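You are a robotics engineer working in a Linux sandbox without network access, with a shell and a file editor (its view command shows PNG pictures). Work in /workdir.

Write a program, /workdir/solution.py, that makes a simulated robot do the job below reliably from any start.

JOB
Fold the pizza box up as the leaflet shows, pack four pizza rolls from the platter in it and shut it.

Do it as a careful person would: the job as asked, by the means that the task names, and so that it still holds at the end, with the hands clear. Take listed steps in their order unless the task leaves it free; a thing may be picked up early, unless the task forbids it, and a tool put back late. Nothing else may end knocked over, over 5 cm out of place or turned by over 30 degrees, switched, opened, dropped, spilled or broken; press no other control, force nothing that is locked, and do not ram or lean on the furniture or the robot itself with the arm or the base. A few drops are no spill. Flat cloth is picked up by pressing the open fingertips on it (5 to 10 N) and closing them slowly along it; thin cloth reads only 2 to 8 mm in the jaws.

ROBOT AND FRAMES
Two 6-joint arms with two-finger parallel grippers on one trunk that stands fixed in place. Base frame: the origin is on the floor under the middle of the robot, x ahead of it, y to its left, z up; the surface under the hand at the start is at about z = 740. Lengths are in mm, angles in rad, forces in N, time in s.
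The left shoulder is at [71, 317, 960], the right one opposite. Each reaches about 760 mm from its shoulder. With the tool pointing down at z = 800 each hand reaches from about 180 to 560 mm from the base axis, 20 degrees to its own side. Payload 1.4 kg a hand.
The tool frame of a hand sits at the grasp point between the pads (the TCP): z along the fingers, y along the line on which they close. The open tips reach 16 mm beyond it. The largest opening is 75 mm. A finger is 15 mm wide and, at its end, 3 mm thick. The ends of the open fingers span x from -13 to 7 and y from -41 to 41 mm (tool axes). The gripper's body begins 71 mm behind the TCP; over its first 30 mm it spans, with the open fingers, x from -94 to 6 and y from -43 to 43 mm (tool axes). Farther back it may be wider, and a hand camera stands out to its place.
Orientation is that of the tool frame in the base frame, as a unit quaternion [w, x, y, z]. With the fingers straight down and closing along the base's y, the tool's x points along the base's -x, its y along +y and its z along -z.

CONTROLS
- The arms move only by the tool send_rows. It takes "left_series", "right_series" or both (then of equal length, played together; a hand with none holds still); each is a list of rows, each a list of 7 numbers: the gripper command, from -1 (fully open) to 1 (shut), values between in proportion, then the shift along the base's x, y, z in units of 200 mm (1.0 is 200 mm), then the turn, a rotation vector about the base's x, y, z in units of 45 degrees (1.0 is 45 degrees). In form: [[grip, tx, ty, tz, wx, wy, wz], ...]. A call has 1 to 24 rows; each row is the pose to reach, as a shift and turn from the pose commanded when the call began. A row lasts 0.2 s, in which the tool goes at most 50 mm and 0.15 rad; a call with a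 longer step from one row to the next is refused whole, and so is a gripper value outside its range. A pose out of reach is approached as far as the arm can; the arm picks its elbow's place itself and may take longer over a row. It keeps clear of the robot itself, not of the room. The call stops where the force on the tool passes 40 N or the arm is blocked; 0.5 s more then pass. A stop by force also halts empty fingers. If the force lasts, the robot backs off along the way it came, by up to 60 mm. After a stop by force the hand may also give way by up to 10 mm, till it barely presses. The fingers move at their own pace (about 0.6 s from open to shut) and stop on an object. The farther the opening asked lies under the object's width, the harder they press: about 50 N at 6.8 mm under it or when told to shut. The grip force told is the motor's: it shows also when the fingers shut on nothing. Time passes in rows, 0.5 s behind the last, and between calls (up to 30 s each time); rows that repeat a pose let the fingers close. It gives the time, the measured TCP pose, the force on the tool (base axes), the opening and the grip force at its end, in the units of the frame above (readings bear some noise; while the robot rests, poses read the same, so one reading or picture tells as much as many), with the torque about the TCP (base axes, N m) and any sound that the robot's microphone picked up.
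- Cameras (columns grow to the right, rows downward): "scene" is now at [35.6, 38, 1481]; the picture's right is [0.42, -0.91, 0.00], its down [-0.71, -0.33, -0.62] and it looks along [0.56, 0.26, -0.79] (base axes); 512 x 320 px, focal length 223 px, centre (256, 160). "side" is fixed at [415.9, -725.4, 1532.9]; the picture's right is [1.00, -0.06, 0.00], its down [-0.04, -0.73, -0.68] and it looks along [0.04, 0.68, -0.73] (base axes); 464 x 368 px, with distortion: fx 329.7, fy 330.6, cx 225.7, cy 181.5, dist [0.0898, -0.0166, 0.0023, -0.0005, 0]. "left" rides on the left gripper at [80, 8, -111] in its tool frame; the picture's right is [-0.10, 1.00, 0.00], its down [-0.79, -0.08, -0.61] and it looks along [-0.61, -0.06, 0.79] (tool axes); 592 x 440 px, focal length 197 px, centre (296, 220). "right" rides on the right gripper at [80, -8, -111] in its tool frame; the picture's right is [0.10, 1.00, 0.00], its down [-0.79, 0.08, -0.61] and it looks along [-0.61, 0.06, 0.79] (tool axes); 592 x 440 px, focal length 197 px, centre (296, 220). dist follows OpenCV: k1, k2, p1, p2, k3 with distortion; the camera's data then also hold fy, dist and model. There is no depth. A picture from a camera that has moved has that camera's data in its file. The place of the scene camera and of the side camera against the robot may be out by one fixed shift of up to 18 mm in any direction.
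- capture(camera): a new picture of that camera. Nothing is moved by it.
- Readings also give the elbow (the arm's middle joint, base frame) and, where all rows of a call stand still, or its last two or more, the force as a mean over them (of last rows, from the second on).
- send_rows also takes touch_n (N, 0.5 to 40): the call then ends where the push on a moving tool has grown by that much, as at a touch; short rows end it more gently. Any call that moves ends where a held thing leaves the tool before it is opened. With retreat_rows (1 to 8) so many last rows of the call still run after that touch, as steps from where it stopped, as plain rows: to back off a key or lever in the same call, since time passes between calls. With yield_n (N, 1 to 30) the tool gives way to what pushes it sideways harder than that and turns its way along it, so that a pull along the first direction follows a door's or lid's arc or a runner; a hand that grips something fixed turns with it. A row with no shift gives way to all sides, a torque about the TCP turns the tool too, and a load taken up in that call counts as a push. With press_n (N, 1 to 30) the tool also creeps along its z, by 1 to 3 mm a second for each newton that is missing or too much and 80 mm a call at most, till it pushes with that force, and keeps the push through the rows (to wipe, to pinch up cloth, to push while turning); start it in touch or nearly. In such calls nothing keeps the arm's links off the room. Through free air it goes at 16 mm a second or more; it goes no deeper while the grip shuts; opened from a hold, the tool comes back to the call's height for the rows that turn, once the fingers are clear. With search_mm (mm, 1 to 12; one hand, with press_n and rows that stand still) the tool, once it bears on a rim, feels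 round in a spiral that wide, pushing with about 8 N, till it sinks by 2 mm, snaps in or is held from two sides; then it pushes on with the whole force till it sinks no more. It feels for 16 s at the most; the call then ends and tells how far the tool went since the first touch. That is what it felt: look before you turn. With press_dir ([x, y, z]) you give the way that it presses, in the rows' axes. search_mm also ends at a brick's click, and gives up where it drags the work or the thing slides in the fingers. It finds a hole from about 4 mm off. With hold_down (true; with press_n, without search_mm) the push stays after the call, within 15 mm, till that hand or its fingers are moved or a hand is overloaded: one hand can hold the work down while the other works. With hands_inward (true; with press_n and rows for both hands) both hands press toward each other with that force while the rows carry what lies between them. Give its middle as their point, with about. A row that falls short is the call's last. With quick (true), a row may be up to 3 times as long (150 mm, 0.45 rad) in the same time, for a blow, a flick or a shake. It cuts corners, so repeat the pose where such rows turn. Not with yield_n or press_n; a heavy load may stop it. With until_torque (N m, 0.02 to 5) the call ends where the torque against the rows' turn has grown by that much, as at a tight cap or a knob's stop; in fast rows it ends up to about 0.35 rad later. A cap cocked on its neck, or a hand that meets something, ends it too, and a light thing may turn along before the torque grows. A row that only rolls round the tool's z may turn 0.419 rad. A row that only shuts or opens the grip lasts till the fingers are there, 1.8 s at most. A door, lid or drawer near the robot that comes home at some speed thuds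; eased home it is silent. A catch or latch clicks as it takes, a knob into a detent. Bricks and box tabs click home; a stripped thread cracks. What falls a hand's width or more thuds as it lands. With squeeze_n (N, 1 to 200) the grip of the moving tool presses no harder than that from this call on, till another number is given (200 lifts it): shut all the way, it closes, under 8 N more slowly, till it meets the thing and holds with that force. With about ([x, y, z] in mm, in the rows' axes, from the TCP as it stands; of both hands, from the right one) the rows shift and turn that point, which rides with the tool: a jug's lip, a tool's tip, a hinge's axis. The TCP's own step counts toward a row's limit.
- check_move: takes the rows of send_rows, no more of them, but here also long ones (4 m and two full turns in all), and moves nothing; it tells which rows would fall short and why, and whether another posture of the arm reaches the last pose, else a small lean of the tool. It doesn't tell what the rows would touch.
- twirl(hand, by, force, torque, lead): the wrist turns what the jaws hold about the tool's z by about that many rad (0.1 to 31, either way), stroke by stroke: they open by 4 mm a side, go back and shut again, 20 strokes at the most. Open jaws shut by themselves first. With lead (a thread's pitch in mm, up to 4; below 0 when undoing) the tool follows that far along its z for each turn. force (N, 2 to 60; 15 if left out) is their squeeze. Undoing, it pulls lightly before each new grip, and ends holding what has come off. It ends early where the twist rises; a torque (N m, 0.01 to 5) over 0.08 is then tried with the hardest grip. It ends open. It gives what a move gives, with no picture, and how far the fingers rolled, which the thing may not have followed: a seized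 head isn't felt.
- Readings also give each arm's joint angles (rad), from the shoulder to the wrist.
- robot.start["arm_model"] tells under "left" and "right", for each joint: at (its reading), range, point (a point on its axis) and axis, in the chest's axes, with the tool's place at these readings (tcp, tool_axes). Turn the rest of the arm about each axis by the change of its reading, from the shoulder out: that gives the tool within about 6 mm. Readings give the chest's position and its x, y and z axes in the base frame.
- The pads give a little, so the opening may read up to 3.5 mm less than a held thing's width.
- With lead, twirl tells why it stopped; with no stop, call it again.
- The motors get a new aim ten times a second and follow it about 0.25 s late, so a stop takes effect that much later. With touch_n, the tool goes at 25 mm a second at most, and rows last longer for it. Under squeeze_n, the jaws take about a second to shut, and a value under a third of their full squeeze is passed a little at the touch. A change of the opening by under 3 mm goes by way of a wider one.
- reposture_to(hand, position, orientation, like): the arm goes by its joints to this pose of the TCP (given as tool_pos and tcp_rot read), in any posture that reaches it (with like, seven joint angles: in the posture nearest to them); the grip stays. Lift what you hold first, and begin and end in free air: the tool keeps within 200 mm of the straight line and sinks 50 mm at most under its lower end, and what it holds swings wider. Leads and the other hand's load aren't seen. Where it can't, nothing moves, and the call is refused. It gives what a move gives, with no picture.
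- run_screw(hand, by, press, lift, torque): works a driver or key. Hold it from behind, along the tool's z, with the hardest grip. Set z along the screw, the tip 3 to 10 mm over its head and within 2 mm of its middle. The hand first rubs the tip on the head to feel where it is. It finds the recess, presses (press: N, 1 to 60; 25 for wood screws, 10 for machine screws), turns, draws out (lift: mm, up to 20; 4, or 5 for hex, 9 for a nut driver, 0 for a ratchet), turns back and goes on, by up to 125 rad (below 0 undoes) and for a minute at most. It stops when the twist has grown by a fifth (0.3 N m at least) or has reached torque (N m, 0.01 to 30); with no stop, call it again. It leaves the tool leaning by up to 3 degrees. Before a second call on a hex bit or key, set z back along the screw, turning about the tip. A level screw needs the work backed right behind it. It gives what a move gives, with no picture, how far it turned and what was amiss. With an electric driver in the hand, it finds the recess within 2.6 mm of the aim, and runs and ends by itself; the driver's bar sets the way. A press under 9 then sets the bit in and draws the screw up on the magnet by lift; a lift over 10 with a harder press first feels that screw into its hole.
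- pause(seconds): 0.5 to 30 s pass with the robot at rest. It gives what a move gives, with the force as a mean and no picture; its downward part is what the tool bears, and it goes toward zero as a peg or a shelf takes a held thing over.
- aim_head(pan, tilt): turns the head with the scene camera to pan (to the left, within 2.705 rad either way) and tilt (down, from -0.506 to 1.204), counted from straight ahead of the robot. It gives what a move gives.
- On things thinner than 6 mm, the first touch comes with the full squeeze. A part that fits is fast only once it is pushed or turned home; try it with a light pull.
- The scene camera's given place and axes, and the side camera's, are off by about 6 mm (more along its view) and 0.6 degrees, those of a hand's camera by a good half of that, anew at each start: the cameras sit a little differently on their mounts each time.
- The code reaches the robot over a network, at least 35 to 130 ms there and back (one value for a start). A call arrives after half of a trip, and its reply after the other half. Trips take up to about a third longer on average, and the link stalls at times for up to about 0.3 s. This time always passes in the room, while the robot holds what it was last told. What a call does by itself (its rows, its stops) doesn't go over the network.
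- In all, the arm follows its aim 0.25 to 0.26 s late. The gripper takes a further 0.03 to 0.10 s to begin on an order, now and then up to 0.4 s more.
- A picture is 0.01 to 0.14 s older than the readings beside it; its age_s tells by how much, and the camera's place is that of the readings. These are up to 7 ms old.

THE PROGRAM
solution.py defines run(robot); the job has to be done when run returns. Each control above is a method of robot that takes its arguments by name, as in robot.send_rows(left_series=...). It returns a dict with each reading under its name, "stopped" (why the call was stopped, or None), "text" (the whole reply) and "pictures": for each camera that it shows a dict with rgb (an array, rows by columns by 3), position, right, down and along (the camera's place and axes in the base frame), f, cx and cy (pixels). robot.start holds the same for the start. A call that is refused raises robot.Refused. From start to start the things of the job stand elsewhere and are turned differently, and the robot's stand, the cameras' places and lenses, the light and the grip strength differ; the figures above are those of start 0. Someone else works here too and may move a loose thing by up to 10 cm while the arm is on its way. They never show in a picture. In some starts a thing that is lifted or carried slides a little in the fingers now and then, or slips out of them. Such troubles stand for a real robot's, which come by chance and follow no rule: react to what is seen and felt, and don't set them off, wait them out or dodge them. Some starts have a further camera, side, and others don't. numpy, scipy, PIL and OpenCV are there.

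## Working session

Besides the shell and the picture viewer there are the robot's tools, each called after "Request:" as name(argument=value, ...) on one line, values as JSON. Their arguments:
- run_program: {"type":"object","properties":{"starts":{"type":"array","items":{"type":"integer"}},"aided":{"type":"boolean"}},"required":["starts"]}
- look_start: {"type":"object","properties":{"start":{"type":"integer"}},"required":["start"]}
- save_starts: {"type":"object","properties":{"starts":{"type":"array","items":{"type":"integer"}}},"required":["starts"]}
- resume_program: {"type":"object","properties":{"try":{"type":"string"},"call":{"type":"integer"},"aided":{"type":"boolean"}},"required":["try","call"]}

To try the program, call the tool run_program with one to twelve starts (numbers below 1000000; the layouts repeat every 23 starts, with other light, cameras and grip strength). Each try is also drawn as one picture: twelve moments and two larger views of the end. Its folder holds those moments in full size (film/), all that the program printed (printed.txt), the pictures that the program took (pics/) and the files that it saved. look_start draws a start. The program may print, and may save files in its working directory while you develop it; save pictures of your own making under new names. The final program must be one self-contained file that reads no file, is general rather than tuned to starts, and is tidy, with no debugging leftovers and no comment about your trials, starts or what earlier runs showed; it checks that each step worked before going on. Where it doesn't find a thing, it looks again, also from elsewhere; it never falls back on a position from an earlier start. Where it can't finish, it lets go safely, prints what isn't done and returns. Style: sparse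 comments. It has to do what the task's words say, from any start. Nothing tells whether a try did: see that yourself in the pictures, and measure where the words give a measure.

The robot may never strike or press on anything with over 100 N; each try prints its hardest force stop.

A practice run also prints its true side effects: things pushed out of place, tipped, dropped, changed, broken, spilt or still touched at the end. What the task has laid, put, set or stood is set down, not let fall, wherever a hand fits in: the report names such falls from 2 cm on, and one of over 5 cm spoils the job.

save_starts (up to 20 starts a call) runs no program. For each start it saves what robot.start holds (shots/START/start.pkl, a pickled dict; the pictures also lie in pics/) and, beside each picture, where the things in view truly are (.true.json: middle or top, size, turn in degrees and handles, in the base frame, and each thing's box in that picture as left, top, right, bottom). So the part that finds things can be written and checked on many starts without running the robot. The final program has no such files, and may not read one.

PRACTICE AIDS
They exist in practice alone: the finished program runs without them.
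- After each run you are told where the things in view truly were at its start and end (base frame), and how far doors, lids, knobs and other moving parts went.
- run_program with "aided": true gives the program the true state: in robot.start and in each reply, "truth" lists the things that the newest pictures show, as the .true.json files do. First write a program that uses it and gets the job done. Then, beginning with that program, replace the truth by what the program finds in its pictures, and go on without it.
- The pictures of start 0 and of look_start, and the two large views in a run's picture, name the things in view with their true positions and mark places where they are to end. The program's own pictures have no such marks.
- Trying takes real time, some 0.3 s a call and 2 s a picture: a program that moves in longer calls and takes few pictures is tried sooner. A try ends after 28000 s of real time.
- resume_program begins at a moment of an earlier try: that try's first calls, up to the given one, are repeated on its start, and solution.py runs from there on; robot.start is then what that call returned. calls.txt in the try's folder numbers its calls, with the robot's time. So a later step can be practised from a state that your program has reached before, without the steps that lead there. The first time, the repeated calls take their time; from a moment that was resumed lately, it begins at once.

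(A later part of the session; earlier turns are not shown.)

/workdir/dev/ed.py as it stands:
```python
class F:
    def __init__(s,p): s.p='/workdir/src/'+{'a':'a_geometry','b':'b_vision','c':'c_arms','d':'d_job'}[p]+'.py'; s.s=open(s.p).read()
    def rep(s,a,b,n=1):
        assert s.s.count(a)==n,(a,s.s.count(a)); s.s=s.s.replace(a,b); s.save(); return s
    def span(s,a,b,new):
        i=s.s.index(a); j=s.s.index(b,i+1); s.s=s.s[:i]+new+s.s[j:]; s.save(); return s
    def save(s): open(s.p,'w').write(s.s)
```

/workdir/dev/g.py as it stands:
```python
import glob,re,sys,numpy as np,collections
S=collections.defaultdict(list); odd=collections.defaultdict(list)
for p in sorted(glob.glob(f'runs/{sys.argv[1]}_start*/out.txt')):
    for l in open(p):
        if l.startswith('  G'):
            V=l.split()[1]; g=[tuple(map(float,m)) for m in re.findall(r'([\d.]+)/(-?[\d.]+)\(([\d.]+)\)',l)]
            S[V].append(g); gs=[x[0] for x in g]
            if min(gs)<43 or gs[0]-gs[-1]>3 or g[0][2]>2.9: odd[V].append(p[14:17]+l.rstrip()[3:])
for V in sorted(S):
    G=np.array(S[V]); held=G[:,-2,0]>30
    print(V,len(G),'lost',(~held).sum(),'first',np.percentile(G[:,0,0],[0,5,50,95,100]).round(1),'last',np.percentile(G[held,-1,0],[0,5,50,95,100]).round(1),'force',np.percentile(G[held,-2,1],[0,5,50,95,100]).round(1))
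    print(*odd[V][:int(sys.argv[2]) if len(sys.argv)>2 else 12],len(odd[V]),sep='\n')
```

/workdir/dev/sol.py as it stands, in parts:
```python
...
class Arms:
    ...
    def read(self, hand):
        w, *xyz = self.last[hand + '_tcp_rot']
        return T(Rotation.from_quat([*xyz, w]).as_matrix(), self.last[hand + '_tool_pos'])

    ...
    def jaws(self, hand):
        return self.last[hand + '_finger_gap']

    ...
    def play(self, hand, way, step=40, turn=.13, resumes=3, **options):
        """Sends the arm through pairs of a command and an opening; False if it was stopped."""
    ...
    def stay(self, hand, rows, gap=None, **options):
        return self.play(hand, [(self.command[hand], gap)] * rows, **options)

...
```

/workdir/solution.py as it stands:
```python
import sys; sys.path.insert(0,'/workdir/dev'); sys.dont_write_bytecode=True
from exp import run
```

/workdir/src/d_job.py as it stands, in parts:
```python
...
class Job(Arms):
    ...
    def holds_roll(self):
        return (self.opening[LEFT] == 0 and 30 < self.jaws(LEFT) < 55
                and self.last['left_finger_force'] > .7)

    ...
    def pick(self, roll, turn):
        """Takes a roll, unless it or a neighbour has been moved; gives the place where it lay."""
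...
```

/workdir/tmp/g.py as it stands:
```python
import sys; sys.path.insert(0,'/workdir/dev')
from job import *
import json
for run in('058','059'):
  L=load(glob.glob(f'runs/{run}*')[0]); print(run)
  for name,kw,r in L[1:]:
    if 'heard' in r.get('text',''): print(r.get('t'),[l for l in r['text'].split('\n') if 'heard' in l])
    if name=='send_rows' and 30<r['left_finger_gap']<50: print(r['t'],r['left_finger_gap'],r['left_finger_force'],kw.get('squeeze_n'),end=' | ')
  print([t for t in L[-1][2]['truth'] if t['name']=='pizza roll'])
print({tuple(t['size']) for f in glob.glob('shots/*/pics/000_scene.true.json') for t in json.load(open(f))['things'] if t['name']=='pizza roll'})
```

Request:
run_program(starts=[91,92,94,98,100,101,102])

```text
start 91: the program ran to its end; ended at 432 s after 322 calls; force stops 0; side effects: none; picture: runs/081_start91/film.png
truly, at the start (base frame, mm): pizza box middle [445.0, -63.0, 741.0], turned 179.0 degrees; pizza roll middle [505.0, 269.0, 754.0], turned 85.0 degrees; pizza box inside top [445.0, -65.0, 743.0], turned 179.0 degrees; pizza roll middle [583.0, 305.0, 754.0], turned 5.0 degrees; pizza roll middle [466.0, 355.0, 754.0], turned -75.0 degrees; pizza roll middle [544.0, 390.0, 754.0], turned -155.0 degrees; pizza box right side middle [329.0, -62.0, 741.0], turned to 0.0 degrees (shut 90.0, open 0.0); pizza box right front ear middle [331.0, 61.0, 741.0], turned to -0.0 degrees (shut 90.0, open 0.0); pizza box front wall middle [446.0, 58.0, 741.0], turned to -0.0 degrees (shut 90.0, open 0.0); pizza box right back ear middle [328.0, -182.0, 741.0], turned to 0.0 degrees (shut 90.0, open 0.0); pizza box wall top middle [447.0, 85.0, 741.0], turned to -0.0 degrees (shut 90.0, open 0.0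); pizza box inner wall middle [447.0, 112.0, 741.0], turned to 0.0 degrees (shut 90.0, open 0.0); pizza box back wall middle [443.0, -184.0, 741.0], turned to -0.0 degrees (shut 90.0, open 0.0); pizza box left side middle [561.0, -65.0, 741.0], turned to 0.0 degrees (shut 90.0, open 0.0); pizza box left front ear middle [562.0, 58.0, 741.0], turned to -0.0 degrees (shut 90.0, open 0.0); pizza box right lid wing middle [336.0, -301.0, 741.0], turned to 0.0 degrees (shut 90.0, open 0.0)
truly, at the end (base frame, mm): pizza box middle [445.0, -63.0, 741.0], turned 179.0 degrees; pizza roll middle [511.0, 265.0, 754.0], turned 81.0 degrees; pizza box inside top [445.0, -65.0, 743.0], turned 179.0 degrees; pizza roll middle [580.0, 329.0, 754.0], turned 6.0 degrees; pizza roll middle [477.0, 355.0, 754.0], turned -73.0 degrees; pizza roll middle [515.0, 343.0, 765.0], turned -160.0 degrees; pizza box lid flap middle [441.0, -410.0, 741.0], turned to 0.0 degrees (shut 90.0, open 0.0); pizza box right lid wing middle [336.0, -301.0, 741.0], turned to 0.0 degrees (shut 90.0, open 0.0); pizza box lid middle [442.0, -299.0, 741.0], turned to 0.0 degrees (shut 90.0, open 0.0)
truly, parts that move: pizza box right side turns from 90 (shut) to 0 (open) degrees: 0 at the start, 0 to 0 on the way, 0 at the end; pizza box right front ear turns from 90 (shut) to 0 (open) degrees: -0 at the start, -0 to -0 on the way, -0 at the end; pizza box front wall turns from 90 (shut) to 0 (open) degrees: -0 at the start, -0 to -0 on the way, -0 at the end; pizza box right back ear turns from 90 (shut) to 0 (open) degrees: 0 at the start, 0 to 0 on the way, 0 at the end; pizza box wall top turns from 90 (shut) to 0 (open) degrees: -0 at the start, -0 to -0 on the way, -0 at the end; pizza box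 inner wall turns from 90 (shut) to 0 (open) degrees: 0 at the start, 0 to 0 on the way, 0 at the end; pizza box back wall turns from 90 (shut) to 0 (open) degrees: -0 at the start, -0 to -0 on the way, -0 at the end; pizza box left side turns from 90 (shut) to 0 (open) degrees: 0 at the start, 0 to 0 on the way, 0 at the end

start 92: the program ran to its end; ended at 511 s after 387 calls; force stops 0; side effects: none; picture: runs/081_start92/film.png
truly, at the start (base frame, mm): pizza box middle [451.0, -81.0, 741.0], turned -172.0 degrees; pizza roll middle [540.0, 298.0, 754.0], turned 57.0 degrees; pizza box inside top [451.0, -82.0, 743.0], turned -172.0 degrees; pizza roll middle [577.0, 384.0, 754.0], turned -143.0 degrees; pizza roll middle [461.0, 332.0, 754.0], turned -23.0 degrees; pizza roll middle [498.0, 418.0, 754.0], turned 137.0 degrees; pizza box right front ear middle [320.0, 26.0, 741.0], turned to -0.0 degrees (shut 90.0, open 0.0); pizza box right side middle [336.0, -96.0, 741.0], turned to 0.0 degrees (shut 90.0, open 0.0); pizza box front wall middle [435.0, 39.0, 741.0], turned to -0.0 degrees (shut 90.0, open 0.0); pizza box wall top middle [432.0, 66.0, 741.0], turned to -0.0 degrees (shut 90.0, open 0.0); pizza box inner wall middle [428.0, 93.0, 741.0], turned to 0.0 degrees (shut 90.0, open 0.0); platter middle [519.0, 358.0, 745.0], turned -23.0 degrees; pizza box right back ear middle [352.0, -215.0, 741.0], turned to 0.0 degrees (shut 90.0, open 0.0); pizza box left front ear middle [550.0, 56.0, 741.0], turned to -0.0 degrees (shut 90.0, open 0.0); pizza box back wall middle [467.0, -200.0, 741.0], turned to -0.0 degrees (shut 90.0, open 0.0); pizza box left side middle [566.0, -65.0, 741.0], turned to 0.0 degrees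 (shut 90.0, open 0.0)
truly, at the end (base frame, mm): pizza box middle [451.0, -81.0, 741.0], turned -172.0 degrees; pizza roll middle [544.0, 299.0, 754.0], turned 54.0 degrees; pizza box inside top [451.0, -82.0, 743.0], turned -172.0 degrees; pizza roll middle [473.0, 350.0, 754.0], turned -29.0 degrees; pizza roll middle [573.0, 385.0, 754.0], turned -140.0 degrees; pizza roll middle [507.0, 408.0, 754.0], turned 139.0 degrees; pizza box right lid wing middle [377.0, -332.0, 741.0], turned to 0.0 degrees (shut 90.0, open 0.0); pizza box lid flap middle [496.0, -425.0, 741.0], turned to 0.0 degrees (shut 90.0, open 0.0); pizza box lid middle [482.0, -315.0, 741.0], turned to 0.0 degrees (shut 90.0, open 0.0); platter middle [520.0, 359.0, 745.0], turned -23.0 degrees
truly, parts that move: pizza box right front ear turns from 90 (shut) to 0 (open) degrees: -0 at the start, -0 to -0 on the way, -0 at the end; pizza box right side turns from 90 (shut) to 0 (open) degrees: 0 at the start, 0 to 0 on the way, 0 at the end; pizza box front wall turns from 90 (shut) to 0 (open) degrees: -0 at the start, -0 to -0 on the way, -0 at the end; pizza box wall top turns from 90 (shut) to 0 (open) degrees: -0 at the start, -0 to -0 on the way, -0 at the end; pizza box inner wall turns from 90 (shut) to 0 (open) degrees: 0 at the start, 0 to 0 on the way, 0 at the end; pizza box right back ear turns from 90 (shut) to 0 (open) degrees: 0 at the start, 0 to 0 on the way, 0 at the end; pizza box left front ear turns from 90 (shut) to 0 (open) degrees: -0 at the start, -0 to -0 on the way, -0 at the end; pizza box back wall turns from 90 (shut) to 0 (open) degrees: -0 at the start, -0 to -0 on the way, -0 at the end

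start 94: the program ran to its end; ended at 494 s after 377 calls; force stops 0; side effects: pizza roll1 broken; picture: runs/081_start94/film.png
truly, at the start (base frame, mm): pizza box middle [414.0, -140.0, 741.0], turned -169.0 degrees; pizza roll middle [436.0, 171.0, 754.0], turned -20.0 degrees; pizza box inside top [414.0, -141.0, 743.0], turned -169.0 degrees; pizza roll middle [549.0, 230.0, 754.0], turned -140.0 degrees; pizza roll middle [468.0, 259.0, 754.0], turned 140.0 degrees; pizza roll middle [516.0, 142.0, 754.0], turned 60.0 degrees; pizza box right side middle [300.0, -162.0, 741.0], turned to 0.0 degrees (shut 90.0, open 0.0); pizza box right front ear middle [277.0, -42.0, 741.0], turned to -0.0 degrees (shut 90.0, open 0.0); pizza box front wall middle [391.0, -21.0, 741.0], turned to -0.0 degrees (shut 90.0, open 0.0); pizza box wall top middle [385.0, 6.0, 741.0], turned to -0.0 degrees (shut 90.0, open 0.0); pizza box inner wall middle [380.0, 32.0, 741.0], turned to 0.0 degrees (shut 90.0, open 0.0); platter middle [492.0, 200.0, 745.0], turned -20.0 degrees; pizza box right back ear middle [323.0, -280.0, 741.0], turned to 0.0 degrees (shut 90.0, open 0.0); pizza box back wall middle [437.0, -258.0, 741.0], turned to -0.0 degrees (shut 90.0, open 0.0); pizza box left side middle [527.0, -118.0, 741.0], turned to 0.0 degrees (shut 90.0, open 0.0); pizza box left front ear middle [504.0, 3.0, 741.0], turned to -0.0 degrees (shut 90.0, open 0.0)
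truly, at the end (base frame, mm): pizza box middle [414.0, -140.0, 741.0], turned -169.0 degrees; pizza roll middle [513.0, 140.0, 754.0], turned 62.0 degrees; pizza box inside top [414.0, -141.0, 743.0], turned -169.0 degrees; pizza roll middle [436.0, 171.0, 754.0], turned -9.0 degrees; pizza roll middle [549.0, 225.0, 754.0], turned -131.0 degrees; pizza roll middle [475.0, 265.0, 754.0], turned 145.0 degrees; pizza box right lid wing middle [356.0, -395.0, 741.0], turned to 0.0 degrees (shut 90.0, open 0.0); pizza box lid flap middle [480.0, -481.0, 741.0], turned to 0.0 degrees (shut 90.0, open 0.0); pizza box lid middle [459.0, -372.0, 741.0], turned to 0.0 degrees (shut 90.0, open 0.0); pizza box right back ear middle [323.0, -280.0, 741.0], turned to 0.0 degrees (shut 90.0, open 0.0)
truly, parts that move: pizza box right side turns from 90 (shut) to 0 (open) degrees: 0 at the start, 0 to 0 on the way, 0 at the end; pizza box right front ear turns from 90 (shut) to 0 (open) degrees: -0 at the start, -0 to -0 on the way, -0 at the end; pizza box front wall turns from 90 (shut) to 0 (open) degrees: -0 at the start, -0 to -0 on the way, -0 at the end; pizza box wall top turns from 90 (shut) to 0 (open) degrees: -0 at the start, -0 to -0 on the way, -0 at the end; pizza box inner wall turns from 90 (shut) to 0 (open) degrees: 0 at the start, 0 to 0 on the way, 0 at the end; pizza box right back ear turns from 90 (shut) to 0 (open) degrees: 0 at the start, 0 to 0 on the way, 0 at the end; pizza box back wall turns from 90 (shut) to 0 (open) degrees: -0 at the start, -0 to -0 on the way, -0 at the end; pizza box left side turns from 90 (shut) to 0 (open) degrees: 0 at the start, 0 to 0 on the way, 0 at the end

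start 98: the program ran to its end; ended at 504 s after 381 calls; force stops 0; side effects: none; picture: runs/081_start98/film.png
truly, at the start (base frame, mm): pizza box middle [448.0, -66.0, 741.0], turned -161.0 degrees; pizza roll middle [640.0, 217.0, 754.0], turned 108.0 degrees; pizza box inside top [449.0, -68.0, 743.0], turned -161.0 degrees; pizza roll middle [596.0, 300.0, 754.0], turned -92.0 degrees; pizza roll middle [564.0, 176.0, 754.0], turned 28.0 degrees; pizza roll middle [520.0, 260.0, 754.0], turned -172.0 degrees; pizza box right side middle [338.0, -103.0, 741.0], turned to 0.0 degrees (shut 90.0, open 0.0); pizza box right front ear middle [299.0, 13.0, 741.0], turned to -0.0 degrees (shut 90.0, open 0.0); pizza box inner wall middle [392.0, 100.0, 741.0], turned to 0.0 degrees (shut 90.0, open 0.0); pizza box right back ear middle [377.0, -217.0, 741.0], turned to 0.0 degrees (shut 90.0, open 0.0); pizza box wall top middle [401.0, 74.0, 741.0], turned to -0.0 degrees (shut 90.0, open 0.0); pizza box front wall middle [409.0, 48.0, 741.0], turned to -0.0 degrees (shut 90.0, open 0.0); pizza box back wall middle [487.0, -181.0, 741.0], turned to -0.0 degrees (shut 90.0, open 0.0); pizza box left front ear middle [518.0, 87.0, 741.0], turned to -0.0 degrees (shut 90.0, open 0.0); pizza box left side middle [558.0, -29.0, 741.0], turned to 0.0 degrees (shut 90.0, open 0.0); platter middle [580.0, 238.0, 745.0], turned 28.0 degrees
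truly, at the end (base frame, mm): pizza box middle [448.0, -66.0, 741.0], turned -161.0 degrees; pizza roll middle [561.0, 179.0, 754.0], turned 34.0 degrees; pizza box inside top [449.0, -68.0, 743.0], turned -161.0 degrees; pizza roll middle [526.0, 264.0, 754.0], turned -175.0 degrees; pizza roll middle [636.0, 219.0, 754.0], turned 106.0 degrees; pizza roll middle [594.0, 303.0, 754.0], turned -91.0 degrees; pizza box right lid wing middle [424.0, -327.0, 741.0], turned to 0.0 degrees (shut 90.0, open 0.0)
truly, parts that move: pizza box right side turns from 90 (shut) to 0 (open) degrees: 0 at the start, 0 to 0 on the way, 0 at the end; pizza box right front ear turns from 90 (shut) to 0 (open) degrees: -0 at the start, -0 to -0 on the way, -0 at the end; pizza box inner wall turns from 90 (shut) to 0 (open) degrees: 0 at the start, 0 to 0 on the way, 0 at the end; pizza box right back ear turns from 90 (shut) to 0 (open) degrees: 0 at the start, 0 to 0 on the way, 0 at the end; pizza box wall top turns from 90 (shut) to 0 (open) degrees: -0 at the start, -0 to -0 on the way, -0 at the end; pizza box front wall turns from 90 (shut) to 0 (open) degrees: -0 at the start, -0 to -0 on the way, -0 at the end; pizza box back wall turns from 90 (shut) to 0 (open) degrees: -0 at the start, -0 to -0 on the way, -0 at the end; pizza box left front ear turns from 90 (shut) to 0 (open) degrees: -0 at the start, -0 to -0 on the way, -0 at the end

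start 100: the program ran to its end; ended at 490 s after 377 calls; force stops 0; side effects: none; picture: runs/081_start100/film.png
truly, at the start (base frame, mm): pizza box middle [403.0, -276.0, 741.0], turned -142.0 degrees; pizza roll middle [357.0, 193.0, 754.0], turned -39.0 degrees; pizza box inside top [404.0, -277.0, 743.0], turned -142.0 degrees; pizza roll middle [398.0, 268.0, 754.0], turned -119.0 degrees; pizza roll middle [481.0, 222.0, 754.0], turned 41.0 degrees; pizza roll middle [439.0, 147.0, 754.0], turned 121.0 degrees; platter middle [419.0, 207.0, 745.0], turned -119.0 degrees; pizza box inner wall middle [296.0, -137.0, 741.0], turned to 0.0 degrees (shut 90.0, open 0.0); pizza box wall top middle [312.0, -158.0, 741.0], turned to -0.0 degrees (shut 90.0, open 0.0); pizza box front wall middle [329.0, -180.0, 741.0], turned to -0.0 degrees (shut 90.0, open 0.0); pizza box right front ear middle [236.0, -249.0, 741.0], turned to -0.0 degrees (shut 90.0, open 0.0); pizza box left front ear middle [419.0, -108.0, 741.0], turned to -0.0 degrees (shut 90.0, open 0.0); pizza box right side middle [311.0, -346.0, 741.0], turned to 0.0 degrees (shut 90.0, open 0.0); pizza box left side middle [494.0, -205.0, 741.0], turned to 0.0 degrees (shut 90.0, open 0.0); pizza box back wall middle [476.0, -371.0, 741.0], turned to -0.0 degrees (shut 90.0, open 0.0)
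truly, at the end (base frame, mm): pizza box middle [403.0, -276.0, 741.0], turned -142.0 degrees; pizza roll middle [440.0, 146.0, 754.0], turned 125.0 degrees; pizza box inside top [404.0, -277.0, 743.0], turned -142.0 degrees; pizza roll middle [360.0, 193.0, 754.0], turned -41.0 degrees; pizza roll middle [480.0, 228.0, 754.0], turned 41.0 degrees; pizza roll middle [399.0, 269.0, 754.0], turned -122.0 degrees; pizza box right back ear middle [385.0, -441.0, 741.0], turned to 0.0 degrees (shut 90.0, open 0.0); pizza box right lid wing middle [465.0, -530.0, 741.0], turned to 0.0 degrees (shut 90.0, open 0.0); pizza box right side middle [311.0, -346.0, 741.0], turned to 0.0 degrees (shut 90.0, open 0.0); pizza box back wall middle [476.0, -371.0, 741.0], turned to -0.0 degrees (shut 90.0, open 0.0); pizza box right front ear middle [236.0, -249.0, 741.0], turned to -0.0 degrees (shut 90.0, open 0.0); pizza box lid middle [547.0, -463.0, 741.0], turned to 0.0 degrees (shut 90.0, open 0.0)
truly, parts that move: pizza box inner wall turns from 90 (shut) to 0 (open) degrees: 0 at the start, 0 to 0 on the way, 0 at the end; pizza box wall top turns from 90 (shut) to 0 (open) degrees: -0 at the start, -0 to -0 on the way, -0 at the end; pizza box front wall turns from 90 (shut) to 0 (open) degrees: -0 at the start, -0 to -0 on the way, -0 at the end; pizza box right front ear turns from 90 (shut) to 0 (open) degrees: -0 at the start, -0 to -0 on the way, -0 at the end; pizza box left front ear turns from 90 (shut) to 0 (open) degrees: -0 at the start, -0 to -0 on the way, -0 at the end; pizza box right side turns from 90 (shut) to 0 (open) degrees: 0 at the start, 0 to 0 on the way, 0 at the end; pizza box left side turns from 90 (shut) to 0 (open) degrees: 0 at the start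, 0 to 0 on the way, 0 at the end; pizza box back wall turns from 90 (shut) to 0 (open) degrees: -0 at the start, -0 to -0 on the way, -0 at the end

start 101: the program ran to its end; ended at 449 s after 349 calls; force stops 0; side effects: pizza roll3 broken; pizza roll was let fall 3 cm into its place; picture: runs/081_start101/film.png
truly, at the start (base frame, mm): pizza box middle [496.0, -313.0, 741.0], turned -171.0 degrees; pizza roll middle [561.0, 135.0, 754.0], turned 136.0 degrees; pizza box inside top [496.0, -314.0, 743.0], turned -171.0 degrees; pizza roll middle [435.0, 116.0, 754.0], turned -144.0 degrees; pizza roll middle [513.0, 64.0, 754.0], turned 56.0 degrees; pizza roll middle [483.0, 187.0, 754.0], turned -64.0 degrees; pizza box right front ear middle [362.0, -211.0, 741.0], turned to -0.0 degrees (shut 90.0, open 0.0); pizza box inner wall middle [467.0, -140.0, 741.0], turned to 0.0 degrees (shut 90.0, open 0.0); pizza box wall top middle [472.0, -167.0, 741.0], turned to -0.0 degrees (shut 90.0, open 0.0); pizza box front wall middle [476.0, -194.0, 741.0], turned to -0.0 degrees (shut 90.0, open 0.0); pizza box right side middle [382.0, -332.0, 741.0], turned to 0.0 degrees (shut 90.0, open 0.0); pizza box left front ear middle [590.0, -173.0, 741.0], turned to -0.0 degrees (shut 90.0, open 0.0); platter middle [498.0, 125.0, 745.0], turned 56.0 degrees; pizza box right back ear middle [402.0, -450.0, 741.0], turned to 0.0 degrees (shut 90.0, open 0.0); pizza box left side middle [610.0, -294.0, 741.0], turned to 0.0 degrees (shut 90.0, open 0.0); pizza box back wall middle [516.0, -432.0, 741.0], turned to -0.0 degrees (shut 90.0, open 0.0)
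truly, at the end (base frame, mm): pizza box middle [496.0, -313.0, 741.0], turned -171.0 degrees; pizza roll middle [510.0, 59.0, 754.0], turned 56.0 degrees; pizza box inside top [496.0, -314.0, 743.0], turned -171.0 degrees; pizza roll middle [435.0, 107.0, 754.0], turned -140.0 degrees; pizza roll middle [557.0, 78.0, 754.0], turned 130.0 degrees; pizza roll middle [488.0, 177.0, 754.0], turned -63.0 degrees; pizza box right lid wing middle [431.0, -566.0, 741.0], turned to 0.0 degrees (shut 90.0, open 0.0); pizza box right back ear middle [402.0, -450.0, 741.0], turned to 0.0 degrees (shut 90.0, open 0.0); pizza box lid middle [534.0, -546.0, 741.0], turned to 0.0 degrees (shut 90.0, open 0.0); pizza box right side middle [382.0, -332.0, 741.0], turned to 0.0 degrees (shut 90.0, open 0.0); pizza box lid flap middle [552.0, -655.0, 741.0], turned to 0.0 degrees (shut 90.0, open 0.0); pizza box back wall middle [516.0, -432.0, 741.0], turned to -0.0 degrees (shut 90.0, open 0.0)
truly, parts that move: pizza box right front ear turns from 90 (shut) to 0 (open) degrees: -0 at the start, -0 to -0 on the way, -0 at the end; pizza box inner wall turns from 90 (shut) to 0 (open) degrees: 0 at the start, 0 to 0 on the way, 0 at the end; pizza box wall top turns from 90 (shut) to 0 (open) degrees: -0 at the start, -0 to -0 on the way, -0 at the end; pizza box front wall turns from 90 (shut) to 0 (open) degrees: -0 at the start, -0 to -0 on the way, -0 at the end; pizza box right side turns from 90 (shut) to 0 (open) degrees: 0 at the start, 0 to 0 on the way, 0 at the end; pizza box left front ear turns from 90 (shut) to 0 (open) degrees: -0 at the start, -0 to -0 on the way, -0 at the end; pizza box right back ear turns from 90 (shut) to 0 (open) degrees: 0 at the start, 0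 to 0 on the way, 0 at the end; pizza box left side turns from 90 (shut) to 0 (open) degrees: 0 at the start, 0 to 0 on the way, 0 at the end

start 102: the program ran to its end; ended at 474 s after 357 calls; force stops 0; side effects: pizza roll was let fall 3 cm into its place; picture: runs/081_start102/film.png
truly, at the start (base frame, mm): pizza box middle [496.0, -164.0, 741.0], turned -171.0 degrees; pizza roll middle [550.0, 125.0, 754.0], turned -42.0 degrees; pizza box inside top [496.0, -166.0, 743.0], turned -171.0 degrees; pizza roll middle [470.0, 157.0, 754.0], turned 38.0 degrees; pizza roll middle [584.0, 212.0, 754.0], turned 158.0 degrees; pizza roll middle [504.0, 244.0, 754.0], turned -122.0 degrees; pizza box right front ear middle [362.0, -62.0, 741.0], turned to -0.0 degrees (shut 90.0, open 0.0); pizza box right side middle [382.0, -183.0, 741.0], turned to 0.0 degrees (shut 90.0, open 0.0); pizza box front wall middle [477.0, -45.0, 741.0], turned to -0.0 degrees (shut 90.0, open 0.0); pizza box wall top middle [472.0, -18.0, 741.0], turned to -0.0 degrees (shut 90.0, open 0.0); pizza box inner wall middle [468.0, 9.0, 741.0], turned to 0.0 degrees (shut 90.0, open 0.0); pizza box right back ear middle [401.0, -301.0, 741.0], turned to 0.0 degrees (shut 90.0, open 0.0); pizza box back wall middle [515.0, -284.0, 741.0], turned to -0.0 degrees (shut 90.0, open 0.0); pizza box left front ear middle [591.0, -25.0, 741.0], turned to -0.0 degrees (shut 90.0, open 0.0); pizza box left side middle [610.0, -146.0, 741.0], turned to 0.0 degrees (shut 90.0, open 0.0)
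truly, at the end (base frame, mm): pizza box middle [496.0, -164.0, 741.0], turned -171.0 degrees; pizza roll middle [547.0, 128.0, 754.0], turned -42.0 degrees; pizza box inside top [496.0, -166.0, 743.0], turned -171.0 degrees; pizza roll middle [458.0, 95.0, 757.0], turned 44.0 degrees; pizza roll middle [583.0, 209.0, 754.0], turned 160.0 degrees; pizza roll middle [519.0, 247.0, 754.0], turned -114.0 degrees; pizza box right lid wing middle [429.0, -418.0, 741.0], turned to 0.0 degrees (shut 90.0, open 0.0); pizza box lid flap middle [551.0, -507.0, 741.0], turned to 0.0 degrees (shut 90.0, open 0.0); pizza box right back ear middle [401.0, -301.0, 741.0], turned to 0.0 degrees (shut 90.0, open 0.0); pizza box lid middle [533.0, -398.0, 741.0], turned to 0.0 degrees (shut 90.0, open 0.0)
truly, parts that move: pizza box right front ear turns from 90 (shut) to 0 (open) degrees: -0 at the start, -0 to -0 on the way, -0 at the end; pizza box right side turns from 90 (shut) to 0 (open) degrees: 0 at the start, 0 to 0 on the way, 0 at the end; pizza box front wall turns from 90 (shut) to 0 (open) degrees: -0 at the start, -0 to -0 on the way, -0 at the end; pizza box wall top turns from 90 (shut) to 0 (open) degrees: -0 at the start, -0 to -0 on the way, -0 at the end; pizza box inner wall turns from 90 (shut) to 0 (open) degrees: 0 at the start, 0 to 0 on the way, 0 at the end; pizza box right back ear turns from 90 (shut) to 0 (open) degrees: 0 at the start, 0 to 0 on the way, 0 at the end; pizza box back wall turns from 90 (shut) to 0 (open) degrees: -0 at the start, -0 to -0 on the way, -0 at the end; pizza box left front ear turns from 90 (shut) to 0 (open) degrees: -0 at the start, -0 to -0 on the way, -0 at the end
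```

```bash
cd /workdir; python3 dev/g.py 081 14
```

```text
A 80 lost 0 first [42.6 44.2 46.8 48.2 48.9] last [41.8 43.4 46.2 47.  48.3] force [0.8 1.4 2.1 3.6 4. ]
100 A z10 48.9/2.0(2.0) |45.1/2.6(0.8) 45.4/2.3(1.2) 45.4/3.0(1.7) 45.1/2.5(1.0)
100 A z11 48.5/1.3(2.0) |44.9/2.9(0.8) 44.9/3.2(1.2) 44.9/2.7(1.7) 44.9/2.9(1.0)
101 A z12 43.2/5.3(2.7) |42.6/2.3(0.8) 42.6/2.0(1.2) 42.6/2.0(1.7) 42.6/2.0(1.0)
101 A z9 45.0/4.8(2.3) |44.4/2.4(0.8) 44.4/3.1(1.1) 42.9/4.0(1.8) 42.9/3.8(1.2)
91/ A z13 44.2/2.9(3.1) |44.5/2.6(0.8) 44.5/2.5(1.2) 44.5/1.8(1.9) 44.5/3.1(1.0)
91/ A z10 47.6/1.0(2.2) |44.0/3.5(0.8) 44.0/3.1(1.3) 44.0/3.5(1.8) 44.0/3.5(1.0)
94/ A z9 42.6/7.0(2.6) |41.8/3.0(0.8) 41.8/2.4(1.2) 41.8/2.8(1.7) 41.8/2.3(1.0)
7
B 82 lost 1 first [41.1 44.  47.2 48.4 49. ] last [40.8 43.6 46.2 47.7 48.7] force [0.4 0.9 2.  3.2 4. ]
100 B z9 44.5/6.0(3.0) |44.1/3.5(0.8) 44.1/3.6(1.1) 44.1/4.0(1.9) 44.1/4.3(0.9)
101 B z9 44.4/5.2(3.1) |44.1/3.2(0.7) 44.1/3.7(1.2) 44.1/3.6(1.8) 44.1/3.6(0.9)
101 B z15 41.1/4.6(2.9) |40.8/2.9(0.8) 40.8/3.2(1.1) 40.8/3.6(1.8) 40.8/3.3(1.0)
101 B z11 47.7/5.5(2.2) |46.8/1.3(0.8) 46.8/1.8(1.1) 14.1/0.0(3.5) 0.0/9.0(0.9)
102 B z12 44.8/3.7(3.0) |44.8/3.0(0.7) 44.8/3.5(1.2) 44.8/3.1(1.8) 44.8/3.9(1.0)
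102 B z9 45.9/0.8(3.3) |44.8/1.8(1.3) 44.8/1.8(1.2) 44.8/2.1(1.8) 44.8/1.8(1.0)
91/ B z10 43.7/4.3(3.0) |43.4/3.8(0.9) 43.4/2.9(1.2) 43.4/3.0(1.8) 43.4/3.5(1.0)
91/ B z10 47.9/1.1(2.4) |44.5/2.8(0.8) 44.5/2.6(1.2) 44.5/2.9(1.8) 44.5/2.6(1.0)
92/ B z9 46.4/6.3(3.0) |45.2/2.4(0.8) 45.2/2.2(1.2) 45.2/2.6(1.8) 45.2/2.3(1.0)
94/ B z11 46.4/1.0(3.0) |46.4/2.2(0.7) 46.4/1.3(1.2) 46.4/2.1(1.9) 46.4/1.5(1.0)
98/ B z11 48.2/1.1(2.4) |44.3/3.2(1.3) 44.3/3.9(1.2) 44.3/3.2(2.0) 44.3/3.9(1.1)
11
C 54 lost 4 first [42.6 44.4 48.4 50.2 50.7] last [42.3 43.9 46.8 49.5 50.7] force [0.1 0.7 1.9 2.9 4.2]
100 C z7 50.4/0.3(2.6) |45.8/2.5(1.3) 45.8/2.2(1.2) 45.8/2.9(1.8) 45.8/2.5(0.9)
100 C z10 50.0/0.5(2.2) |45.4/3.3(1.3) 45.4/3.3(1.1) 45.4/3.2(1.8) 45.4/2.8(1.0)
101 C z14 42.6/3.3(2.9) |42.3/2.2(0.8) 42.3/2.5(1.2) 42.3/2.6(1.7) 42.3/2.4(1.0)
102 C z9 50.0/2.3(2.2) |50.0/1.4(0.8) 50.0/1.5(1.2) 21.1/0.0(3.0) 0.4/0.1(1.0)
102 C z11 49.6/0.1(2.2) |45.1/2.7(1.3) 45.1/3.1(1.2) 45.1/2.6(1.8) 45.1/3.0(1.0)
91/ C z9 50.1/0.7(2.3) |46.5/2.2(1.3) 46.5/1.6(1.2) 46.5/1.9(1.9) 46.5/1.5(0.9)
91/ C z13 49.8/1.1(2.3) |49.8/1.0(0.8) 17.4/0.0(3.2) 0.0/38.8(1.8) 0.0/39.1(1.0)
91/ C z9 49.0/2.4(3.1) |48.4/0.0(0.8) 48.4/0.7(1.2) 48.4/0.1(1.8) 48.4/1.3(1.0)
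91/ C z11 45.6/2.1(3.0) |45.6/1.8(0.8) 45.6/2.1(1.2) 45.6/1.7(2.1) 45.6/1.9(1.0)
91/ C z11 49.3/7.7(2.0) |46.5/1.7(0.8) 46.5/1.7(1.2) 20.4/0.0(2.9) 0.0/1.7(1.0)
92/ C z10 48.8/0.8(2.8) |46.0/14.7(1.3) 45.6/2.9(1.2) 45.6/2.7(1.8) 45.6/3.0(1.1)
92/ C z9 49.6/0.9(2.2) |46.0/2.0(1.3) 46.0/2.5(1.2) 46.0/2.1(1.8) 46.0/1.8(1.0)
92/ C z12 49.6/0.8(2.2) |49.6/1.3(0.8) 49.6/0.0(1.2) 12.4/0.1(2.8) 0.0/38.8(1.0)
92/ C z10 49.6/0.4(2.2) |45.2/2.6(1.3) 45.2/2.5(1.2) 45.2/2.8(1.8) 45.2/3.1(1.0)
15
D 25 lost 0 first [42.9 43.5 46.8 48.3 48.5] last [39.4 39.9 44.2 46.1 46.4] force [1.6 1.9 3.  5.  5.3]
100 D z8 47.2/5.5(2.2) |43.3/4.5(2.6) 43.3/4.2(1.2) 43.3/4.2(1.8) 43.3/3.7(1.0)
100 D z7 48.3/2.0(2.2) |44.7/3.2(2.6) 44.7/2.8(1.2) 44.7/3.7(1.8) 44.7/3.0(1.0)
100 D z13 48.5/2.4(2.0) |44.9/3.2(2.6) 44.7/3.1(1.3) 44.7/2.6(1.7) 44.7/2.9(1.0)
101 D z12 47.7/1.7(2.2) |44.4/2.5(2.6) 41.7/13.9(2.1) 39.3/5.2(2.9) 39.6/4.7(1.1)
101 D z12 43.2/5.4(2.6) |42.6/2.2(2.5) 42.6/2.1(1.2) 42.6/1.8(1.7) 42.6/2.3(1.0)
101 D z10 45.6/1.6(3.2) |45.6/2.5(2.6) 45.6/1.5(1.1) 45.6/2.2(1.8) 45.6/2.5(1.0)
102 D z10 47.4/3.2(2.2) |43.3/3.5(2.6) 43.3/3.8(1.2) 43.3/3.3(1.7) 43.3/4.0(1.0)
102 D z10 46.2/2.3(2.5) |42.9/3.0(2.6) 42.5/3.3(1.1) 42.9/3.2(1.8) 42.5/3.4(1.1)
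92/ D z9 48.0/1.7(2.2) |44.4/3.1(2.7) 44.4/2.9(1.2) 44.4/2.6(1.8) 44.4/3.2(1.0)
94/ D z11 47.0/3.7(2.8) |39.0/5.8(2.6) 39.2/5.4(1.3) 39.4/5.3(1.8) 39.4/5.6(1.1)
94/ D z9 42.9/11.5(2.6) |41.0/2.7(2.6) 41.0/3.2(1.1) 41.0/3.6(1.9) 41.0/3.2(1.0)
94/ D z12 47.4/5.3(2.1) |42.9/4.2(2.6) 42.9/4.6(1.2) 42.9/4.2(1.8) 42.9/4.4(0.9)
94/ D z11 48.3/1.6(2.0) |44.6/3.2(2.5) 44.6/2.3(1.2) 44.6/2.5(1.8) 44.6/2.7(1.0)
98/ D z11 47.2/3.6(2.2) |43.6/4.0(2.6) 43.6/4.2(1.2) 43.6/4.0(1.8) 43.6/3.7(1.0)
14
E 25 lost 0 first [41.4 43.  47.2 48.1 48.5] last [41.  41.6 46.4 47.4 47.7] force [1.2 1.2 2.3 3.6 4.2]
100 E z11 48.5/0.5(2.4) |44.3/3.2(1.3) 44.3/3.0(1.2) 44.3/3.5(1.8) 44.3/3.7(1.0)
101 E z13 42.9/3.8(2.6) |42.6/2.9(0.8) 42.6/2.0(1.1) 42.6/2.4(1.8) 42.6/2.0(1.0)
102 E z10 46.2/2.3(2.9) |40.7/1.7(1.3) 41.4/4.6(2.3) 41.4/4.2(1.7) 41.4/4.9(1.5)
94/ E z9 41.4/5.6(3.1) |41.0/3.8(0.8) 41.0/3.6(1.3) 41.0/3.6(1.7) 41.0/3.9(1.0)
4
```

```bash
cd /workdir; for s in 94 101; do awk '/^ROLL/{print; n=0} /^  G/{print}' runs/081_start$s/out.txt | awk '/^ROLL/{buf=$0; next} {buf=buf"\n"$0} /\|39.0|41.7\/13.9/{print buf}' | cut -c1-110; done; grep -n "squeeze_n" src/*.py
```

```text
ROLL [422 180] - [-85, 0] 0.85
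  G E z11 47.5/4.4(2.2) |46.9/2.0(0.7) 46.9/1.6(1.2) 46.9/1.7(1.8) 46.9/2.1(1.0)
  G A z12 46.9/4.5(2.2) |46.4/2.3(0.7) 46.4/2.1(1.2) 46.4/1.7(1.8) 46.4/1.5(1.0)
  G B z10 47.0/1.5(2.2) |46.9/1.9(0.8) 46.7/1.5(1.1) 46.7/1.4(1.8) 46.7/1.7(1.0)
  G C z11 45.6/5.2(2.7) |45.1/2.8(0.8) 45.1/2.8(1.1) 45.1/2.9(1.8) 45.1/2.9(1.0)
  G D z11 47.0/3.7(2.8) |39.0/5.8(2.6) 39.2/5.4(1.3) 39.4/5.3(1.8) 39.4/5.6(1.1)
ROLL [436 118] - [-85, 0] 0.61
  G D z12 47.7/1.7(2.2) |44.4/2.5(2.6) 41.7/13.9(2.1) 39.3/5.2(2.9) 39.6/4.7(1.1)
src/d_job.py:97:        self.to(hand, M, 0, squeeze_n=200)
src/d_job.py:215:                and self.move(RIGHT, shut, squeeze_n=13)):
src/d_job.py:221:        self.to(RIGHT, raised(pose(112, wide), 50), squeeze_n=200)
src/d_job.py:267:        self.move(RIGHT, [(pose(start, gap), 0)] * 2, squeeze_n=200)
src/d_job.py:313:        done = (self.move(RIGHT, [row(95, 75, k) for k in (0, .3, .65, 1)], squeeze_n=200)
src/d_job.py:553:        self.stay(LEFT, 2, 0, squeeze_n=30)
src/d_job.py:557:                self.to(LEFT, tilted(deg), 0, squeeze_n=45)
src/d_job.py:562:                self.to(LEFT, M, 0, [0, 0, -.4 * deg], squeeze_n=30)
src/d_job.py:564:        self.to(LEFT, raised(gripped, 65), squeeze_n=200)
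src/d_job.py:673:        self.stay(LEFT, 1, 0, squeeze_n=3)
src/d_job.py:678:                self.stay(LEFT, 2, 72, squeeze_n=200)
src/d_job.py:705:        self.stay(LEFT, 3, 60, squeeze_n=200)
src/d_job.py:724:            self.to(LEFT, raised(self.at(LEFT), 40), 72, squeeze_n=200)
```

```bash
cd /workdir; python3 - <<'E'
import sys; sys.path.insert(0,'dev')
from ed import F
f=F('d')
f.span("    def holds_roll(self):","    def pick(self, roll, turn):",'''    def holds_roll(self):
        return self.opening[LEFT] == 0 and 30 < self.jaws(LEFT) < 55

    def grip_gently(self):
        """Jaws that press less than asked jerk further shut, so the hold is asked to be light."""
        self.stay(LEFT, 1, 0, squeeze_n=3)
        self.stay(LEFT, 1, squeeze_n=1)

''')
f.rep("""                    gap = self.jaws(hand)
                    self.play(hand, [(self.read(hand), gap + 20 if 1 < gap < 55 else gap)] * 2)
""","""                    gap = self.jaws(hand) + 20 * (1 < self.jaws(hand) < 55)
                    self.play(hand, [(self.read(hand), gap)] * 2, squeeze_n=200)
""")
E
sed -n '/def holds_roll/,/def set_down/p;/def release/,/def attempt/p' src/d_job.py; dev/cfg troubles=3; dev/mk final; wc -l solution.py; python3 -m pyflakes solution.py 2>&1 | head -3
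```

```text
    def holds_roll(self):
        return self.opening[LEFT] == 0 and 30 < self.jaws(LEFT) < 55

    def grip_gently(self):
        """Jaws that press less than asked jerk further shut, so the hold is asked to be light."""
        self.stay(LEFT, 1, 0, squeeze_n=3)
        self.stay(LEFT, 1, squeeze_n=1)

    def pick(self, roll, turn):
        """Takes a roll, unless it or a neighbour has been moved; gives the place where it lay."""
        self.travel(LEFT, grasp(roll, 85, *turn), 72)
        seen = self.rolls_in_view(LEFT, self.capture(LEFT))
        roll = next((xy for xy in seen if norm(xy - roll) < 30), None)
        if roll is None:
            return None
        self.exact(LEFT, grasp(roll, 42, *turn), 72, 2)
        M, seen = grasp(roll, 13, *turn), self.rolls_in_view(LEFT, self.capture(LEFT))
        others = [xy for xy in seen if norm(xy - roll) > 18]
        tips = apply(M, [[0, -37, 16], [0, 37, 16]])[:, :2]
        there = packed(roll) or len(others) < len(seen)
        if there and all(norm(tips - xy, axis=1).min() > 22 for xy in others):
            self.to(LEFT, M, step=15)
            if self.tip(LEFT)[2] < 19:
                self.grip_gently()
            self.to(LEFT, grasp(roll, 45, *turn), step=15)
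        self.bias[LEFT] = np.zeros(3)
        return roll

    def set_down(self, xy, turn):
    def release(self):
        """Takes the force off both hands, lets go and parks them."""
        for hand in HANDS + HANDS:
            try:
                if apart(self.read(hand), PARKED[hand], 60, .3) > 1:
                    gap = self.jaws(hand) + 20 * (1 < self.jaws(hand) < 55)
                    self.play(hand, [(self.read(hand), gap)] * 2, squeeze_n=200)
                    self.park(hand)
            except (Stuck, self.robot.Refused):
                self.command[hand] = self.read(hand)

    def attempt(self, name, step):
2006 solution.py
python3.13: No module named pyflakes
```

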